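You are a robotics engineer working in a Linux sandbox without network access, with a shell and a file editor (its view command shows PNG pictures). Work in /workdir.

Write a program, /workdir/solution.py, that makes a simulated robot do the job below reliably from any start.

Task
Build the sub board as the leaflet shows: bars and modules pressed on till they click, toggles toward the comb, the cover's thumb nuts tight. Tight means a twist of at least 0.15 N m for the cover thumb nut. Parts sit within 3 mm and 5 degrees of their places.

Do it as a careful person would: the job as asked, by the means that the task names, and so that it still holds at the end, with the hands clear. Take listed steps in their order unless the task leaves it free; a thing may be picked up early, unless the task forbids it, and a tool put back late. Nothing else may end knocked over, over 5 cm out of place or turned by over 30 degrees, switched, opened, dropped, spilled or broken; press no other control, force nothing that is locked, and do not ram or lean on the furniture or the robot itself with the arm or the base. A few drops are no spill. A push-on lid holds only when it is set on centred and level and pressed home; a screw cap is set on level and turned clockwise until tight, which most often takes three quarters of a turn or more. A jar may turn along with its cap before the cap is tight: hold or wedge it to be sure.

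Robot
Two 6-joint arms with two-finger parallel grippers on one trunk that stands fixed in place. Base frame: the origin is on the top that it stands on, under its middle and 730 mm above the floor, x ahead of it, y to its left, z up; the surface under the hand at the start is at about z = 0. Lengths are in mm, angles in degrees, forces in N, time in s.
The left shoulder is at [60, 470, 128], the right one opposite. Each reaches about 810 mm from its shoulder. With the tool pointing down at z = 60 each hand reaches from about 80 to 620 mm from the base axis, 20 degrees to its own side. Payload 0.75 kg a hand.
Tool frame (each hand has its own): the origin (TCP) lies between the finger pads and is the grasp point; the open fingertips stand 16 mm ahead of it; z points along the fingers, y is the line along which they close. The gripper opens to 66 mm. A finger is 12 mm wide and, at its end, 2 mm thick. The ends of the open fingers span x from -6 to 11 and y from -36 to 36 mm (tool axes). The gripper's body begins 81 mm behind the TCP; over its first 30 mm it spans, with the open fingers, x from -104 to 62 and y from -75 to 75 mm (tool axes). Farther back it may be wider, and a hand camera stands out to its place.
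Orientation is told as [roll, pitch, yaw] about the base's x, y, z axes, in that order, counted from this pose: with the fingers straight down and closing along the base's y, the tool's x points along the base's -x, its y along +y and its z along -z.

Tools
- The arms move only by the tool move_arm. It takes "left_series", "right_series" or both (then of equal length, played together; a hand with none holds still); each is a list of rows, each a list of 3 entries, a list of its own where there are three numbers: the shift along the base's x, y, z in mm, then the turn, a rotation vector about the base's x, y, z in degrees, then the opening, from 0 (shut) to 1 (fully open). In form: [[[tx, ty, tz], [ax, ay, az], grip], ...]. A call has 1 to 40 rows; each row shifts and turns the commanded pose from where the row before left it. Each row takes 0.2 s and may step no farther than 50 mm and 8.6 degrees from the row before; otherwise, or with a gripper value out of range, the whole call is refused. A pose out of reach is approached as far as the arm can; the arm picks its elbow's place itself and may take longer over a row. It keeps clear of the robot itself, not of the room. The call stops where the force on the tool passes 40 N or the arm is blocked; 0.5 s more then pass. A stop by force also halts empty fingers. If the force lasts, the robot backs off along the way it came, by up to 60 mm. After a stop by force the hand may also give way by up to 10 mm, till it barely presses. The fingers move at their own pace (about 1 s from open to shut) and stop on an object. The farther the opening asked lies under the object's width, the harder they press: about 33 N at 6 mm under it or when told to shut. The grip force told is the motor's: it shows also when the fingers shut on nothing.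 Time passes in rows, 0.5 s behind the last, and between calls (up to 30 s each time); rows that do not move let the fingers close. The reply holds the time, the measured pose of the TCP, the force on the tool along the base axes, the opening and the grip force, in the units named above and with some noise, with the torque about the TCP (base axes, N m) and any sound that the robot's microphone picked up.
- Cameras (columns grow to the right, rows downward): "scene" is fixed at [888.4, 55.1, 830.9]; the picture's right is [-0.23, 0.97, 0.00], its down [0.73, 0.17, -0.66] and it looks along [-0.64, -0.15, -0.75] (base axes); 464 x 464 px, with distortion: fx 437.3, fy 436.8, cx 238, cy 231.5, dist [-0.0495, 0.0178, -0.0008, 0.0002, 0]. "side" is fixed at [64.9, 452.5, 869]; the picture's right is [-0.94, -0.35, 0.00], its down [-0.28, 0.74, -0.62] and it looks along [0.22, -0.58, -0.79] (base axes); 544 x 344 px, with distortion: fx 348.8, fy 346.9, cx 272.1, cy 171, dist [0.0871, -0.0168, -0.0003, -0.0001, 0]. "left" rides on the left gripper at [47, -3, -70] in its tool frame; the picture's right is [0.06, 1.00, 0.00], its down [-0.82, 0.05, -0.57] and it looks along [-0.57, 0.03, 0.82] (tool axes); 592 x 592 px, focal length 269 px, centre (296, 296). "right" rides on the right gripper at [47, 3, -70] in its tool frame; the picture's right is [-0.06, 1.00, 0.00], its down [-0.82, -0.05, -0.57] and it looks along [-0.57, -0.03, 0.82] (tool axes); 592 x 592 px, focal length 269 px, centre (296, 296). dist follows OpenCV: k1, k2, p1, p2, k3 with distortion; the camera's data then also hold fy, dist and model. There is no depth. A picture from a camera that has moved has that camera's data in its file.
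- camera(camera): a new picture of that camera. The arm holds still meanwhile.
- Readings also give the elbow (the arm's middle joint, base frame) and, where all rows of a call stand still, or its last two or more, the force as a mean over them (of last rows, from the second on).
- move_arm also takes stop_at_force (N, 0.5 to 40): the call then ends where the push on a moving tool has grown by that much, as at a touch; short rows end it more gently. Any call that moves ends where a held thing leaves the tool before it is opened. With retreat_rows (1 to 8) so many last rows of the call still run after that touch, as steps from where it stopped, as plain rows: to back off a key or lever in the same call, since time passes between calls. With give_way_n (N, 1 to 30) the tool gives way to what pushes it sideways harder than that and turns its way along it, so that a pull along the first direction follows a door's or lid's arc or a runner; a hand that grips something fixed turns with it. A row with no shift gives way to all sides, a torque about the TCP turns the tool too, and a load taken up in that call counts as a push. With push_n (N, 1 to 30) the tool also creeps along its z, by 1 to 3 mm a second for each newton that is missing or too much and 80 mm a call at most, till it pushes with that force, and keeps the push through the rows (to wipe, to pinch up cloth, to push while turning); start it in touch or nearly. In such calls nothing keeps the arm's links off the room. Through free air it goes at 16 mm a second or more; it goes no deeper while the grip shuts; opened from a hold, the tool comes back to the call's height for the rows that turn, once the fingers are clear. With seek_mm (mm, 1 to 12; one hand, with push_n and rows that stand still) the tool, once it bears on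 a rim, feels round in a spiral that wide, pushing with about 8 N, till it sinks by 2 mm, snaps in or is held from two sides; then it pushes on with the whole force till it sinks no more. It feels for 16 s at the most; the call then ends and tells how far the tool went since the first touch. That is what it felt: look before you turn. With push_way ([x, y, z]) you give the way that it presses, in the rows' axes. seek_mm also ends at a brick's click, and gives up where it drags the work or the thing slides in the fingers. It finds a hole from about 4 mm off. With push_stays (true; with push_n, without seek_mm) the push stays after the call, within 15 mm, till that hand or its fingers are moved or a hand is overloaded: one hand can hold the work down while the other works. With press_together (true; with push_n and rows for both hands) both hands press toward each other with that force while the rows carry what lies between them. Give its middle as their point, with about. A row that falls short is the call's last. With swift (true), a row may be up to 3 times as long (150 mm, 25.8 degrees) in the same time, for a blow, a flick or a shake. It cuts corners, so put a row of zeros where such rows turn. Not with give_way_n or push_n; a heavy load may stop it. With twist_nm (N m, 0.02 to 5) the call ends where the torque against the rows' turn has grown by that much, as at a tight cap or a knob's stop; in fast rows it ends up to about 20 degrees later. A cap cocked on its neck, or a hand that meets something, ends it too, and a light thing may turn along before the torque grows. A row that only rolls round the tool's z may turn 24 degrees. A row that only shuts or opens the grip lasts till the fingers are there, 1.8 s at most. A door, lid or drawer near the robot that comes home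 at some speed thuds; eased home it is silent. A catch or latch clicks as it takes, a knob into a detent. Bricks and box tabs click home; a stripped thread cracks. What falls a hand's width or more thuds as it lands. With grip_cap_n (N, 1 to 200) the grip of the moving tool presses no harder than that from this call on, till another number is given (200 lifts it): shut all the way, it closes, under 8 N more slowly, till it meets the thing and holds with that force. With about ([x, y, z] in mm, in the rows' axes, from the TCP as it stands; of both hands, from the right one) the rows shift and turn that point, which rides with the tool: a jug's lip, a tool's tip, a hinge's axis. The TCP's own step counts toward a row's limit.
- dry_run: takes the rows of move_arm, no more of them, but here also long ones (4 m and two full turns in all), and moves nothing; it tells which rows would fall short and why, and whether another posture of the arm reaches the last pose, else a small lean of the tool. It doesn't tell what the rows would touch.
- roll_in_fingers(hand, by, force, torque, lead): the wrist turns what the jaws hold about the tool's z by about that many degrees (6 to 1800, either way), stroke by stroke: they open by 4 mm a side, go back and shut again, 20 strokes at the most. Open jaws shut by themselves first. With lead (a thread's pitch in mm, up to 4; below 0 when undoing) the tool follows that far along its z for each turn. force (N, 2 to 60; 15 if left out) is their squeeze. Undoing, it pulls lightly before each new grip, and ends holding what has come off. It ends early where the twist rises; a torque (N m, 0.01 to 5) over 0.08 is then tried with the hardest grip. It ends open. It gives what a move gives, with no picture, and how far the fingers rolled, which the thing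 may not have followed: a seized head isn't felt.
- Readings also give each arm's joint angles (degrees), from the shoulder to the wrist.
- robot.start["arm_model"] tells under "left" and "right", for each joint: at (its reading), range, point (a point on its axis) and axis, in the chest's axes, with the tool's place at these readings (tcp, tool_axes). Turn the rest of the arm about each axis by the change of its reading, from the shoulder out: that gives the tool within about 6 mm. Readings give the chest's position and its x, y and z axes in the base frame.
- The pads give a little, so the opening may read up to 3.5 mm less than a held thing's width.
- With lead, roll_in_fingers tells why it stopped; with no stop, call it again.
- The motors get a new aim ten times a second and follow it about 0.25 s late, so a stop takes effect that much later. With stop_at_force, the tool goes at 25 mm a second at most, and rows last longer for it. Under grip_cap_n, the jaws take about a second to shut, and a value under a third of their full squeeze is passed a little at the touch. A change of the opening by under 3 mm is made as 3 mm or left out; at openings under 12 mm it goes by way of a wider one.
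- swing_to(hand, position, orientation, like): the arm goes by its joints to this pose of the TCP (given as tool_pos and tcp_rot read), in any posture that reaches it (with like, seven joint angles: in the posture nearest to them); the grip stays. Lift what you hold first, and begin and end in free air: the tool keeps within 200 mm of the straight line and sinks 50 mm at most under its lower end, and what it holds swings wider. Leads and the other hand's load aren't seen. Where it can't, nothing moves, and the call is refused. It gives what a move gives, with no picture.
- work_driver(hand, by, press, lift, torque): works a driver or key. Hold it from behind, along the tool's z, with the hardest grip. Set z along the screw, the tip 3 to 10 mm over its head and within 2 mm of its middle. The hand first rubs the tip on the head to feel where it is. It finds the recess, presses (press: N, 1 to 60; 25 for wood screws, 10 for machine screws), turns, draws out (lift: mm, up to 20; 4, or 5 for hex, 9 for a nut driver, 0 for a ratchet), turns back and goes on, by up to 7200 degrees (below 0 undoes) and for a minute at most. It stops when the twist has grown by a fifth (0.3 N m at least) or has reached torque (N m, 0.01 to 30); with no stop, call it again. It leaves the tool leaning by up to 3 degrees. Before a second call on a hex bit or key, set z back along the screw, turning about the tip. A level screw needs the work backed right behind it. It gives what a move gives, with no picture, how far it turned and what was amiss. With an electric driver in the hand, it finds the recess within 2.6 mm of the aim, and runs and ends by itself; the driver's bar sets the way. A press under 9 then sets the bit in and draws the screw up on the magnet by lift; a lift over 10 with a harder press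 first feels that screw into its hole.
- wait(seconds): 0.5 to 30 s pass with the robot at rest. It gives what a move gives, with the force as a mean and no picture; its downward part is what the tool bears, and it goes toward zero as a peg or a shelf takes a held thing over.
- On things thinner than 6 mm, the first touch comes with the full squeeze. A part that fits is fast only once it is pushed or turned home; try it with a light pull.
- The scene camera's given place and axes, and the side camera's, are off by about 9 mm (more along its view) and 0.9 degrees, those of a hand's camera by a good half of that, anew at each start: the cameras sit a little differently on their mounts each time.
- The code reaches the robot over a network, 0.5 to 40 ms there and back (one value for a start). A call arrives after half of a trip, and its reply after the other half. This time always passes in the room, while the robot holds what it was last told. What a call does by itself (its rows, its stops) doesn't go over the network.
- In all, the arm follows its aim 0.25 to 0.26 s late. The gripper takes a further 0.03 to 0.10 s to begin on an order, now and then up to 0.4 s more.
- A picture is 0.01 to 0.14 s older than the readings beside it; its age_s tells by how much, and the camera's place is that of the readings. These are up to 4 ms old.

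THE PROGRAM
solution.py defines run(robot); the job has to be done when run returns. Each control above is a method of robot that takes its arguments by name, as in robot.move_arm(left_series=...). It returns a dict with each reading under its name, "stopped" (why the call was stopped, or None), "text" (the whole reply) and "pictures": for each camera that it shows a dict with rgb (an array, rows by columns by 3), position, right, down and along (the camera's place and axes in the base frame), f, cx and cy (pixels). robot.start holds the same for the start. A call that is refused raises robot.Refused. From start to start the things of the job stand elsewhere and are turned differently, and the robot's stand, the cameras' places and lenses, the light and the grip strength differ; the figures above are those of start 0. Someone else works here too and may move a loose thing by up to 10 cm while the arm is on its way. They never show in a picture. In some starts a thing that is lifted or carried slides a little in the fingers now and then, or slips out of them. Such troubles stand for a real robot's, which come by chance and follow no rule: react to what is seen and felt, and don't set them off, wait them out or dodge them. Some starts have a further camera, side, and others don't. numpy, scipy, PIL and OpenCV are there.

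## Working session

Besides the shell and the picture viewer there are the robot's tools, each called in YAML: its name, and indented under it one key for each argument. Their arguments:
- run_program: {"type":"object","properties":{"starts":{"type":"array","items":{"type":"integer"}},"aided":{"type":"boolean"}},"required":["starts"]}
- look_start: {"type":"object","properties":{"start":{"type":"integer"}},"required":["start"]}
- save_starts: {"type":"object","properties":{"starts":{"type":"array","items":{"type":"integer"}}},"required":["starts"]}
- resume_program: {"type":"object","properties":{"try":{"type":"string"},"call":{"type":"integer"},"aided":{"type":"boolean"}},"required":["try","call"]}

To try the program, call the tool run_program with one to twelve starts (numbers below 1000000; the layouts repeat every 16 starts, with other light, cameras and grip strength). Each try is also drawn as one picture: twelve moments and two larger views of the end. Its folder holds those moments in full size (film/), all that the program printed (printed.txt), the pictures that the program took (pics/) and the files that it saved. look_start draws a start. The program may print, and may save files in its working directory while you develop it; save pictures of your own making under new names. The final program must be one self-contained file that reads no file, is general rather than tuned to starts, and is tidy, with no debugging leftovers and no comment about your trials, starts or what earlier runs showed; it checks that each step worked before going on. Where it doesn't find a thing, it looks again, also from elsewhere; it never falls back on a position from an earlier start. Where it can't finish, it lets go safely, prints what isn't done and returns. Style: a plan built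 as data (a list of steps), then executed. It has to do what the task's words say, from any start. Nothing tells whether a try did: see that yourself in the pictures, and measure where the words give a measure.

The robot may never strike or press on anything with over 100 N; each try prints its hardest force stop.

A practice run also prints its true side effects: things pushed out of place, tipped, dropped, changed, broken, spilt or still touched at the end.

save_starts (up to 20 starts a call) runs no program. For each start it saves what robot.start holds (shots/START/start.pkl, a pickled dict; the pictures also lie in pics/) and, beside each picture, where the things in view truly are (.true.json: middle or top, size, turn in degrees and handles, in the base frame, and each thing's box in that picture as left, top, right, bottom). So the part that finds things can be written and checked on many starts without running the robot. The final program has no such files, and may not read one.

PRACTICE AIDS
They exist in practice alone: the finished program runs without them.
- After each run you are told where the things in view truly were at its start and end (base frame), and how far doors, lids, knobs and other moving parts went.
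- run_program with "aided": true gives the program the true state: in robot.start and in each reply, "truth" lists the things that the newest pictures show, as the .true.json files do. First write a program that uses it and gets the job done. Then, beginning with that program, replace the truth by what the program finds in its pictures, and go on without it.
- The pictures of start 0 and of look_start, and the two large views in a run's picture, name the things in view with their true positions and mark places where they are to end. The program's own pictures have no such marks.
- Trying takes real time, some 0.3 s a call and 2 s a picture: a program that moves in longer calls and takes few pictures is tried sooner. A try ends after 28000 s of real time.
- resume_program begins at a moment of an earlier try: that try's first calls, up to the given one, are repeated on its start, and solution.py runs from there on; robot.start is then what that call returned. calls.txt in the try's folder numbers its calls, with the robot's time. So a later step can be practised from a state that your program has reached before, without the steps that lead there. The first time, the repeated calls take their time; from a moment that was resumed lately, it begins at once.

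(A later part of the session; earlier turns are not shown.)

```bash
cd /workdir/dev; cat src/40_arm* src/50_plan*
```

```text
# ----------------------------------------------------------------------------------------------
# An arm: its kinematics, what its camera has taught about them, and its moves
# ----------------------------------------------------------------------------------------------
UPPER_ARM, CRANK, FOREARM, WRIST_TO_TOOL = 305.94, 11.31, 300.0, 199.7
JOINT_LOW, JOINT_HIGH = np.array([-150, -95, 10, -150, 8, -172]), np.array([150, 68, 174, 150, 123, 172])
FINGERS_DOWN = np.diag([-1.0, 1.0, -1.0])
STILL = np.array([0.05, 0.2, 0.12, 0.08, 0.08, 0.08])
YIELD = np.array([0.2, 0.2, 0.2, 0.35, 0.35, 0.35])
SETTLED = np.array([1, 1, 0.6, 0.6, 0.6, 0.6])


def hinge(axis, degrees):
    cos, sin = np.cos(degrees * RAD), np.sin(degrees * RAD)
    i, j = (axis + 1) % 3, (axis + 2) % 3
    axes = np.zeros(np.shape(degrees) + (3, 3))
    axes[..., axis, axis], axes[..., i, i], axes[..., j, j], axes[..., j, i], axes[..., i, j] = 1, cos, cos, sin, -sin
    return axes


def linkage(shoulder, joints):
    """The tool's frame, the elbow, the wrist, and the axes of the six joints."""
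    q = np.moveaxis(joints, -1, 0)
    turret = hinge(2, q[0])
    elbow = shoulder + UPPER_ARM * (turret @ hinge(1, q[1] + CRANK))[..., 2]
    fore = turret @ hinge(1, q[1] + q[2]) @ hinge(2, q[3])
    wrist = elbow + FOREARM * fore[..., 2]
    hand = fore @ hinge(1, q[4]) @ hinge(2, q[5])
    axes = [turret[..., 2], turret[..., 1], turret[..., 1], fore[..., 2], fore[..., 1], hand[..., 2]]
    return pose(wrist + WRIST_TO_TOOL * hand[..., 2], hand), elbow, wrist, axes


def solve_joints(shoulder, frames):
    """The joints, elbow up, that put the tool at these frames or as near as the arm stretches."""
    axes = frames[..., :3, :3]
    wrist = frames[..., :3, 3] - WRIST_TO_TOOL * axes[..., 2] - shoulder
    out = np.hypot(wrist[..., 0], wrist[..., 1])
    cos = (out ** 2 + wrist[..., 2] ** 2 - UPPER_ARM ** 2 - FOREARM ** 2) / (2 * UPPER_ARM * FOREARM)
    bend = np.arccos(np.clip(cos, -1, 1))
    lean = np.arctan2(out, wrist[..., 2]) - np.arctan2(FOREARM * np.sin(bend), UPPER_ARM + FOREARM * np.cos(bend))
    turret = np.arctan2(wrist[..., 1], wrist[..., 0])
    rest = np.swapaxes(hinge(2, turret / RAD) @ hinge(1, (lean + bend) / RAD), -1, -2) @ axes
    return np.stack([turret, lean - CRANK * RAD, bend + CRANK * RAD, np.arctan2(rest[..., 1, 2], rest[..., 0, 2]),
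                     np.arccos(np.clip(rest[..., 2, 2], -1, 1)), np.arctan2(rest[..., 2, 1], -rest[..., 2, 0])],
                    axis=-1) / RAD


def joint_room(joints):
    """Degrees between the joints and their nearest limit; a stretched elbow counts as one."""
    room = np.minimum(joints - JOINT_LOW, JOINT_HIGH - joints).min(-1)
    return np.minimum(room, joints[..., 2] - 33)


def gravity_load(shoulder, joints):
    """The torque of the arm's own weight on each joint, in N m."""
    tool, elbow, wrist, axes = linkage(shoulder, joints)
    weights = [(1, 7.8, shoulder + 0.75 * (elbow - shoulder)), (2, 7.3, elbow + 0.62 * (wrist - elbow)),
               (5, 9.5, carry(tool, (-7, 0, -102)))]
    return np.array([sum(weight * np.cross(Z, place - pivot) @ axis for last, weight, place in weights if j <= last)
                     for j, (pivot, axis) in enumerate(zip([shoulder, shoulder, elbow] + [wrist] * 3, axes))]) / 1000


class Calibration:
    """A Kalman filter for where the tool truly is in the kit's frame, given the joint readings."""
    OFFSET, SAG, BASE, TOOL, LOCAL = (slice(6 * i, 6 * i + 6) for i in range(5))
    LOCAL_DOUBT = np.array([0.8, 0.8, 1.0, 0.25, 0.25, 0.2])
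    USUAL_LOAD = np.array([0, 6, 4, 0, 0, 0])

    def __init__(self, shoulder, base):
        self.shoulder, self.base = shoulder, base
        self.state = np.zeros(30)
        self.spread = np.diag(np.r_[1, 0.7, 0.7, 3.2, 2.5, 1.5, 0, 0.1, 0.3, 1, 1, 0, 7, 7, 5, 0.3, 0.3, 0.6,
                                    1, 1, 2, 0.3, 0.3, 0.5, self.LOCAL_DOUBT] ** 2)

    def base_frame(self, state=None):
        return nudged(self.base, (self.state if state is None else state)[self.BASE])

    def tool(self, joints, state=None):
        state = self.state if state is None else state
        load = gravity_load(self.shoulder, joints) - self.USUAL_LOAD
        read = linkage(self.shoulder, joints + state[self.OFFSET] + state[self.SAG] * load)[0]
        return nudged(self.base_frame(state) @ read @ nudged(pose(), state[self.TOOL]), state[self.LOCAL])

    def rough_joints(self, frames):
        read = inverse(self.base_frame()) @ frames @ inverse(nudged(pose(), self.state[self.TOOL]))
        return solve_joints(self.shoulder, read) - self.state[self.OFFSET]

    def rough_linkage(self, joints):
        tool, elbow, wrist, _ = linkage(self.shoulder, joints + self.state[self.OFFSET])
        base = self.base_frame()
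        return base @ tool @ nudged(pose(), self.state[self.TOOL]), carry(base, elbow), carry(base, wrist)

    def joints(self, frame):
        joints = wanted = self.rough_joints(frame)
        for _ in range(3):
            joints = joints + wrapped(wanted - self.rough_joints(self.tool(joints)))
        return joints

    def travelled(self, degrees):
        keep = np.ones(30)
        keep[self.LOCAL] = np.exp(-np.linalg.norm(degrees) / 60)
        self.state *= keep
        self.spread *= np.outer(keep, keep)
        self.spread[self.LOCAL, self.LOCAL] += np.diag((1 - keep[self.LOCAL] ** 2) * self.LOCAL_DOUBT ** 2)

    def loosen(self, shift):
        """Allows for a board that has slid on the table."""
        self.spread[self.BASE, self.BASE] += doubt((shift, shift, 0), (0, 0, shift / 8))

    def predict(self, joints, mount):
        """The camera's frame, how it follows the state, and its doubt."""
        camera = self.tool(joints) @ mount
        rates = np.array([offset(self.tool(joints, self.state + 0.01 * e) @ mount, camera) for e in np.eye(30)]).T
        rates *= 100
        return camera, rates, rates @ self.spread @ rates.T + doubt(0.25, 0.08)

    def correct(self, rates, before, step, after):
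        gain = self.spread @ rates.T @ np.linalg.inv(before)
        self.state += gain @ step
        self.spread += gain @ (after - before) @ gain.T


class Lag:
    """Learns by how much each joint trails its command: a bias, sag under load, and friction."""

    def __init__(self):
        self.state = np.array([[0, 0, 0.06], [0.2, -0.17, 0.7], [0, -0.1, 0.4], [0, -0.3, 0.17], [0, -0.3, 0.23],
                               [0, 0, 0.12]])
        self.spread = np.array([np.diag([0.5, 0.3 if j > 2 else 0.05, 0.1 + 0.3 * self.state[j, 2]]) ** 2
                                for j in range(6)])

    def expect(self, load, way):
        return (self.state * np.c_[np.ones(6), load, way]).sum(1)

    def learn(self, load, way, lag, moved, noise):
        terms = np.c_[np.ones(6), load, way]
        for j in np.flatnonzero(moved):
            gain = self.spread[j] @ terms[j] / (terms[j] @ self.spread[j] @ terms[j] + noise ** 2)
            self.state[j] += gain * (lag[j] - self.state[j] @ terms[j])
            self.spread[j] -= np.outer(gain, terms[j] @ self.spread[j])

    def forget(self, degrees):
        self.spread[:, 0, 0] += degrees ** 2


def eased(frames, step):
    """The frames of rows that follow a path with a gentle start and end, at most step mm apart."""
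    shifts = np.linalg.norm(np.diff(frames[:, :3, 3], axis=0), axis=1)
    turns = np.linalg.norm(rotvec(frames[1:, :3, :3] @ np.swapaxes(frames[:-1, :3, :3], 1, 2)), axis=1)
    way = np.r_[0, np.cumsum(np.maximum(shifts / step, turns / min(7.5, step / 3)) + 1e-9)]
    count = 1
    while True:
        pace = np.minimum(0.4 * np.minimum(np.arange(1, count + 1), np.arange(count, 0, -1)), 1)
        if pace.sum() >= way[-1]:
            break
        count += 1
    places = np.interp(np.cumsum(pace) / pace.sum() * way[-1], way, np.arange(len(way)))
    index = np.minimum(places.astype(int), len(frames) - 2)
    return [nudged(frames[i], (p - i) * offset(frames[i + 1], frames[i])) for i, p in zip(index, places)]


class Arm:
    def __init__(self, robot, side, base):
        self.robot, self.side = robot, side
        self.shoulder = np.array([60, 470 if side == 'left' else -470, 127.9])
        self.calibration, self.lag = Calibration(self.shoulder, base), Lag()
        self.mount = nominal_mount(side)
        self.grip, self.way, self.parked = 1.0, np.zeros(6), False
        self.held, self.in_hand, self.clicked = None, None, False
        self.read(robot.start)
        self.assume_command()

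    def read(self, reply):
        side = self.side
        axes = Rotation.from_euler('xyz', reply[side + '_tcp_rot'], degrees=True).as_matrix() @ FINGERS_DOWN
        self.reply, self.reading = reply, pose(reply[side + '_tool_pos'], axes)
        self.joints = solve_joints(self.shoulder, self.reading)
        self.opening, self.force = reply[side + '_opening'], np.array(reply[side + '_ft_force'])

    def assume_command(self):
        """Guesses the command after the robot has changed it by itself."""
        lag = self.lag.expect(gravity_load(self.shoulder, self.joints), self.way)
        self.command, self.guessing = linkage(self.shoulder, self.joints + lag)[0], True

    def restate_command(self):
        """Tells the robot the command outright, so that it is known again. For use in free air."""
        self.assume_command()
        angles = Rotation.from_matrix(self.command[:3, :3] @ FINGERS_DOWN).as_euler('xyz', degrees=True)
        try:
            self.call('swing_to', hand=self.side, position=self.command[:3, 3].tolist(), orientation=angles.tolist(),
                      like=list(self.reply[self.side + '_joint angles']))
            self.guessing = bool(self.reply['stopped'])
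        except self.robot.Refused:
            self.lag.forget(0.5)

    def tool(self):
        return self.calibration.tool(self.joints)

    def call(self, control, **arguments):
        before = self.joints
        self.read(getattr(self.robot, control)(**arguments))
        self.calibration.travelled(self.joints - before)
        self.parked = False
        self.clicked |= 'snap' in self.reply['text'] or 'click' in self.reply['text']
        return self.reply

    def play(self, frames, **options):
        """Commands these frames, one a row. Tells whether the arm got through them."""
        for first in range(0, len(frames), 40):
            rows = []
            for frame in frames[first:first + 40]:
                step = offset(frame, self.command)
                rows.append([step[:3].tolist(), step[3:].tolist(), self.grip])
                self.command = frame
            reply = self.call('move_arm', **{self.side + '_series': rows}, **options)
            if reply['stopped'] or 'out of reach' in reply['text']:
                self.assume_command()
                return False
        return True

    def follow(self, legs, step=40, touch=False, **options):
        """Moves along legs, each an array of joint angles, and allows for the joints' lag."""
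        frames, before, command = [], self.joints, self.command
        for leg in legs:
            last = leg[-1] - leg[-min(len(leg), 5)]
            moving = (np.abs(last) > 0.3) | (np.abs(leg[-1] - leg[0]) > STILL)
            self.way = np.where(moving, np.sign(last), self.way)
            lead = self.lag.expect(gravity_load(self.shoulder, leg[-1]), self.way)
            old_lead = wrapped(solve_joints(self.shoulder, command) - leg[0])
            share = np.minimum(np.linspace(0, 3, len(leg)), 1)[:, None]
            path = linkage(self.shoulder, leg + old_lead + share * (lead - old_lead))[0]
            frames += eased(path, step)
            command = path[-1]
        through = self.play(frames, **options)
        if through and not touch:
            self.lag.forget(min(0.2, 0.02 + np.abs(self.joints - before).max() / 100))
            self.learn(moving, 0.15 if step < 20 else 0.4)
        return through

    def commanded(self):
        return self.joints + wrapped(solve_joints(self.shoulder, self.command) - self.joints)

    def learn(self, moved, noise):
        self.lag.learn(gravity_load(self.shoulder, self.joints), self.way, self.commanded() - self.joints, moved, noise)

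    def straight(self, start, goal):
        """The joint angles of a straight way from the joint angles start to the tool frame goal."""
        end = self.calibration.joints(goal)
        path = solve_joints(self.shoulder, line(*linkage(self.shoulder, np.array([start, end]))[0], 16))
        return np.unwrap(np.vstack([start, path[1:]]), period=360, axis=0)

    def move(self, goal, step=12, **options):
        return self.follow([self.straight(self.joints, goal)], step, **options)

    def miss(self, goal, point=(0, 0, TIP)):
        """The step that would bring this point of the tool to where it lies at goal."""
        return offset(goal @ pose(point), self.tool() @ pose(point))

    def settle(self, goal, tolerance, tries, point=(0, 0, TIP)):
        for _ in range(tries):
            if np.abs(self.miss(goal, point) * SETTLED).max() < tolerance:
                return True
            self.move(goal, 10)
        return False

    def rates(self, point):
        """How this point of the tool shifts and turns with a degree of each joint."""
        here = self.tool() @ pose(point)
        return np.array([offset(self.calibration.tool(self.joints + 0.1 * e) @ pose(point), here) for e in np.eye(6)]).T * 10

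    def bear(self, goal, point, newtons, steer=0.8):
        """Bears down by so much more, and steers the point of the tool sideways toward where it lies at goal."""
        rates, miss = self.rates(point), self.miss(goal, point)
        miss[2] = 0
        change = steer * np.linalg.solve(rates, miss) - YIELD * rates[2] / RAD / 1000 * newtons
        path = linkage(self.shoulder, self.commanded() + np.array([0.5, 1])[:, None] * change)[0]
        return self.play(path)

    def set_opening(self, width, **options):
        self.grip = float(np.clip(width / FULL_OPENING, 0, 1))
        parked = self.parked
        self.play([self.command], **options)
        self.parked = parked

    def picture(self):
        """A new view, placed by the kinematics alone."""
        return self.view_of(self.robot.camera(camera=self.side)['pictures'][self.side])

    def view_of(self, picture):
        fingers = np.split(carry(inverse(self.mount), both_fingers(FINGER_HULL, self.opening)), 2)
        return View(picture, self.tool() @ self.mount, [ConvexHull(finger).equations for finger in fingers])

    def locate(self, view, marks, scene):
        """Corrects the view's place, and the calibration, by the marks. Gives the fit."""
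        camera, rates, spread = self.calibration.predict(self.joints, self.mount)
        rough = np.trace(spread[:3, :3]) > 25
        view.frame = camera
        fit = fit_camera(view, marks, scene, spread, 8000 if rough else 600, 5 if rough else 2)
        if fit.score > (0.5 if rough else 0.4) and fit.support > (150 if rough else 25):
            self.calibration.correct(rates, spread, offset(view.frame, camera), fit.spread)
            view.located = True
        else:
            view.frame = camera
        return fit

    def find_mount(self, views):
        """Finds how the camera sits on the gripper, from the fingers in views of known opening."""
        def measure(frame, wide):
            groups = []
            for view, opening in views:
                view.frame = frame
                groups.append(finger_edges(view, opening))
            return measure_edges(groups, wide, -1)

        start = nominal_mount(self.side)
        self.mount, fit = fit_frame(start, doubt((3, 3, 7), 0.45, start[:3, :3]), measure, 8000, 5)
        return fit.score


def nominal_mount(side):
    sign = 1 if side == 'right' else -1
    along = unit((-0.572, -0.035 * sign, 0.82))
    down = unit(np.cross(along, (-0.06 * sign, 1, 0)))
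    return pose((47.4, 3 * sign, -70), np.c_[np.cross(down, along), down, along])


def finger_edges(view, opening):
    points, ahead, weight = [], [], []
    for first, second, start, end, count, worth in FINGER_LINES:
        a, b = FINGER_CORNERS[first], FINGER_CORNERS[second]
        points.append(a + np.linspace(start, end, count)[:, None] * (b - a))
        ahead.append(points[-1] + unit(b - a))
        weight += [worth] * count
    points, ahead = both_fingers(np.vstack(points), opening), both_fingers(np.vstack(ahead), opening)
    seen = view.inside(view.project(points)[0], 4)
    edges = Edges(points[seen], (ahead - points)[seen], np.zeros(seen.sum(), int), np.zeros((seen.sum(), 3)),
                  np.tile(weight, 2)[seen])
    return view, edges.points, edges.tangents, edges, view.eye
# ----------------------------------------------------------------------------------------------
# Room to move: a map of heights, ways through the air, and routes of grasps
# ----------------------------------------------------------------------------------------------
@functools.lru_cache(maxsize=96)
def outline_heights(shape, frame_bytes):
    """The corner and the heights, mm by mm, of a shape seen from above."""
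    body = Body('', shape, np.frombuffer(frame_bytes).reshape(4, 4))
    corners = body.corners()
    low, high = np.floor(corners.min(0)[:2]).astype(int), np.ceil(corners.max(0)[:2]).astype(int)
    xs, ys = np.arange(low[0], high[0] + 1.0), np.arange(low[1], high[1] + 1.0)
    eye = np.r_[(low + high) / 2 + 0.01, 1e5]
    heights = np.empty((len(xs), len(ys)), np.float32)
    for first in range(0, len(xs), 50):
        x, y = np.meshgrid(xs[first:first + 50], ys, indexing='ij')
        rays = (np.c_[x.ravel(), y.ravel(), np.zeros(x.size)] - eye) / eye[2]
        heights[first:first + 50] = np.maximum(eye[2] - cast([body], eye, rays).depth, -500).reshape(x.shape)
    return low, heights


class Relief:
    """The heights of the table and of the bodies on it."""

    def __init__(self, bodies, low=(-120, -800), high=(840, 720)):
        self.low = np.array(low, int)
        self.heights = np.zeros(np.array(high, int) - self.low, np.float32)
        for body in bodies:
            corner, patch = outline_heights(body.shape, body.frame.tobytes())
            first = np.maximum(corner - self.low, 0)
            last = np.minimum(corner - self.low + patch.shape, self.heights.shape)
            if np.all(last > first):
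                here = self.heights[first[0]:last[0], first[1]:last[1]]
                skip = first - (corner - self.low)
                np.maximum(here, patch[skip[0]:skip[0] + len(here), skip[1]:skip[1] + here.shape[1]], out=here)
        self.maps = {}

    def grown(self, radius):
        """The cell size and the map in which each height spreads by radius, or shrinks."""
        if radius not in self.maps:
            cell = 1 if radius < 8 else 4
            heights = cv2.dilate(self.heights, np.ones((cell, cell), np.uint8), anchor=(0, 0))[::cell, ::cell]
            span = np.arange(-(abs(radius) // cell), abs(radius) // cell + 1)
            disc = (np.hypot(*np.meshgrid(span, span)) <= abs(radius) / cell + 0.3).astype(np.uint8)
            self.maps[radius] = cell, (cv2.dilate if radius > 0 else cv2.erode)(np.ascontiguousarray(heights), disc)
        return self.maps[radius]

    def under(self, points, radius=0):
        cell, heights = self.grown(radius)
        index = np.clip(((points[..., :2] - self.low + 0.5) / cell).astype(int), 0, np.array(heights.shape) - 1)
        return heights[index[..., 0], index[..., 1]]

    def gap(self, points, radius):
        """For each set of points, its least height over whatever stands within radius."""
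        return (points[..., 2] - self.under(points, radius)).min(-1)

    def hand_gap(self, tools, openings, radii=(2, 5, 12)):
        """The height that the gripper has to spare at each of these tool frames."""
        gap = self.gap(carry_all(tools, HAND_SKIN), radii[2]) - 6
        for points, radius, margin in ((FINGER_END, radii[0], 0.3), (FINGER_SHANK, radii[1], 2)):
            for side in (1, -1):
                aside = tools[:, None, :3, 1] * (side * np.reshape(openings, (-1, 1, 1)) / 2)
                gap = np.minimum(gap, self.gap(carry_all(tools, points * (1, side, 1)) + aside, radius) - margin)
        return gap

    def arm_gap(self, elbows, wrists):
        share = np.linspace(0, 0.8, 7)[:, None]
        return self.gap(wrists[:, None] + share * (elbows - wrists)[:, None], 44) - 40


def raised(arm, joints, height):
    """The joint angles of a way straight up, as far as the arm reaches, till the tool is at height."""
    tool = arm.calibration.rough_linkage(joints)[0]
    read = linkage(arm.shoulder, joints)[0]
    path = solve_joints(arm.shoulder, line(read, shifted(read, max(height - tool[2, 3], 0) * Z), 16))
    good = np.cumprod(joint_room(path) > min(joint_room(joints) - 1, -2)).astype(bool)
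    return np.vstack([joints, path[good][1:]])


def air_way(arm, end, relief, load):
    """Legs from where the arm is to the joint angles end: up, across and down. load rides with the tool."""
    best = None
    for height in range(40, 361, 20):
        up, down = raised(arm, arm.joints, height), raised(arm, end, height)[::-1]
        across = np.linspace(up[-1], down[0], 12 + int(np.abs(down[0] - up[-1]).max() / 2))
        tools, elbows, wrists = arm.calibration.rough_linkage(across)
        gap = min(relief.hand_gap(tools, arm.opening, (12, 12, 24)).min(), relief.arm_gap(elbows, wrists).min())
        if load is not None:
            gap = min(gap, relief.gap(carry_all(tools, load), 12).min())
        legs = [leg for leg in (up, across, down) if np.abs(leg[-1] - leg[0]).max() > 0.02]
        if best is None or gap > best[0] + 1:
            best = gap, legs
        if gap > 22:
            break
    return best


Grasps = namedtuple('Grasps', 'frames widths costs groups pinches')
Leg = namedtuple('Leg', 'arm grasp pinch target final')
APPROACH_GAP = 5.0
LEG_COST = 10.0


def list_grasps(kind):
    """Every tool frame, in the part's frame, that takes one of its pinches. Twins share a group."""
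    rows = []
    for number, pinch in enumerate(kind.pinches):
        first = -Z if abs(pinch.axis[2]) < 0.5 else X
        for group, (degrees, side) in enumerate(itertools.product(range(0, 360, 15), (1, -1))):
            along, across = turn(degrees * pinch.axis) @ first, side * pinch.axis
            pad = (0 if kind.twins is ANY_WAY and degrees == 0 else PAD_X, 0, TIP - PAD_DEPTH)
            frame = pose(pinch.point, np.c_[np.cross(across, along), across, along]) @ inverse(pose(pad))
            rows += [(twin @ frame, pinch.width, pinch.cost, 48 * number + group, number) for twin in kind.twins]
    return Grasps(*[np.array(column) for column in zip(*rows)])


def resting(kind, down, place=(0, 0, 0), yaw=0.0):
    """The frame of a part that rests with this direction down, its middle over place."""
    axes = turn(yaw * Z) @ swing(down, -Z)
    middle = axes @ kind.shape.middle
    return pose(np.array(place, float) - (middle[0], middle[1], (kind.shape.points @ axes[2]).min()), axes)


def open_grasps(kind, grasps, frame):
    """The grasps whose fingers can come straight down beside the part as it lies."""
    tools = frame @ grasps.frames
    rows = np.flatnonzero((angle(tools[:, :3, 2], -Z) < 66) & (np.abs(tools[:, 2, 1]) < 0.36))
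    if len(rows):
        lifted = shifted(frame, 300 * Z - frame[:3, 3])
        own = Relief([Body('', kind.shape, lifted)], (-200, -200), (200, 200))
        wide = grasps.widths[rows] + 2 * APPROACH_GAP
        rows = rows[own.hand_gap(lifted @ grasps.frames[rows], wide, (1, 3, 12)) > 0]
    return rows


def grasp_costs(arm, relief, tools, widths, final=False):
    """How awkward each tool frame is for the arm: infinite where it cannot be."""
    joints = arm.calibration.rough_joints(tools)
    room = np.minimum(joint_room(joints), joint_room(arm.calibration.rough_joints(shifted(tools, 35 * Z))))
    cost = np.full(len(tools), np.inf)
    rows = np.flatnonzero(room > 2)
    if len(rows):
        tools, widths = tools[rows], widths[rows]
        wide = widths + (6 if final else 2 * APPROACH_GAP)
        free = np.minimum(relief.hand_gap(tools, wide, (0, 2, 12) if final else (2, 5, 12)),
                          relief.arm_gap(*arm.calibration.rough_linkage(joints[rows])[1:])) > 0
        rows, tools, wide = rows[free], tools[free], wide[free]
    if len(rows):
        tilt = angle(tools[:, :3, 2], -Z)
        cost[rows] = ((tilt / (4 if final else 25)) ** 2 + 3 * (tools[:, 2, 1] / 0.2) ** 2
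                      + 4 * np.exp(-room[rows] / 8) + np.abs(joints[rows, 5]) / 150 + np.abs(joints[rows, 3]) / 90
                      + 3 * (relief.hand_gap(tools, wide, (4, 12, 24)) < 0))
    return cost


def free_spots(relief, radius, count=16):
    """Level, open places on the table or the board, well apart, the roomiest first."""
    x, y = np.meshgrid(np.arange(120, 500, 10.0), np.arange(-490, 320, 10.0))
    spots = np.c_[x.ravel(), y.ravel(), np.zeros(x.size)]
    spots[:, 2] = relief.under(spots)
    reach = int(radius) + 6
    inside = np.minimum(spots[:, :2] - (BOARD_X[0], BOARD_Y[0]), (BOARD_X[1], BOARD_Y[1]) - spots[:, :2]).min(1)
    level = np.where(inside > 0, (inside > reach) & (np.abs(spots[:, 2] - BOARD_TOP) < 0.5),
                     (spots[:, 2] < 0.5) & (np.abs(spots[:, 1]) < 250))
    spots = spots[level & (relief.under(spots, reach) < spots[:, 2] + 0.5)]
    crowding = sum(np.minimum(relief.under(spots, reach + more) - spots[:, 2], 60) for more in (12, 32, 60, 92))
    chosen = []
    for spot in spots[np.argsort(crowding, kind='stable')]:
        if len(chosen) < count and all(np.linalg.norm(spot - other) > 75 for other in chosen):
            chosen.append(spot)
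    return chosen


def plan_route(part, goal, arms, relief, barred=()):
    """The first leg, and the cost, of the cheapest chain of grasps and set-downs that brings the part to goal.

    With no goal, the part is only to go to some free place. Barred grasps have failed before."""
    kind, grasps = part.kind, list_grasps(part.kind)
    groups = grasps.groups.max() + 1

    def costs(frames, rows, final=False):
        """For each frame, arm and group of grasps: the least cost, and the grasp that has it."""
        table, choice = np.full((len(frames), len(arms), groups), np.inf), np.zeros((len(frames), len(arms), groups), int)
        tools = (frames[:, None] @ grasps.frames[rows]).reshape(-1, 4, 4)
        for a, arm in enumerate(arms):
            cost = grasp_costs(arm, relief, tools, np.tile(grasps.widths[rows], len(frames)), final)
            cost = cost.reshape(len(frames), -1) + grasps.costs[rows] / 2
            for column, row in enumerate(rows):
                better = cost[:, column] < table[:, a, grasps.groups[row]]
                table[better, a, grasps.groups[row]] = cost[better, column]
                choice[better, a, grasps.groups[row]] = row
        return table.reshape(len(frames), -1), choice.reshape(len(frames), -1)

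    start, start_choice = costs(part.frame[None], open_grasps(kind, grasps, part.frame))
    for side, tool in barred:
        alike = np.abs(part.frame @ grasps.frames[start_choice[0]] - tool)[:, :3, :3].max((1, 2)) < 0.2
        start[0, alike & np.repeat([arm.side == side for arm in arms], groups)] += 6
    if not np.isfinite(start.min()):
        return None, np.inf
    rows = open_grasps(kind, grasps, part.frame if goal is None else goal)
    frames, extra = [part.frame if goal is None else goal], [0.0]
    table, choice = costs(frames[0][None], rows[(grasps.pinches[rows] == 0) & (goal is not None)], True)
    if (start + table).min() > LEG_COST:
        spots = free_spots(relief, np.hypot(*(kind.shape.bounds[1] - kind.shape.middle)[:2]))
        spots = [spot for spot in spots if goal is not None or np.linalg.norm(spot - part.middle()) > 200]
        for down, cost in kind.rests:
            if cost is not None and spots:
                yaws = (0,) if kind.twins is ANY_WAY and down[2] else range(0, 360, 30)
                places = np.array([resting(kind, down, spot, yaw) for spot in spots for yaw in yaws])
                more = costs(places, open_grasps(kind, grasps, places[0]))
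                kept = 0 if goal is not None else 10 * (angle(part.frame[:3, :3] @ down, -Z) > 30)
                frames, extra = frames + list(places), extra + [cost + kept] * len(places)
                table, choice = np.vstack([table, more[0]]), np.vstack([choice, more[1]])
    to_go = np.r_[0, np.full(len(frames) - 1, np.inf)] if goal is not None else np.array(extra)
    for _ in range(4):
        holding = (table + to_go[:, None]).min(0) + LEG_COST
        to_go[1:] = np.minimum(to_go, (table + holding).min(1) + extra)[1:]
    totals = start + table + to_go[:, None] + LEG_COST
    place, column = np.unravel_index(totals.argmin(), totals.shape)
    if not np.isfinite(totals[place, column]):
        return None, np.inf
    taken, left = start_choice[0, column], choice[place, column]
    target = frames[place] @ grasps.frames[left] @ inverse(grasps.frames[taken])
    pinch = kind.pinches[grasps.pinches[taken]]
    return Leg(arms[column // groups], grasps.frames[taken], pinch, target, place == 0), totals[place, column]
```

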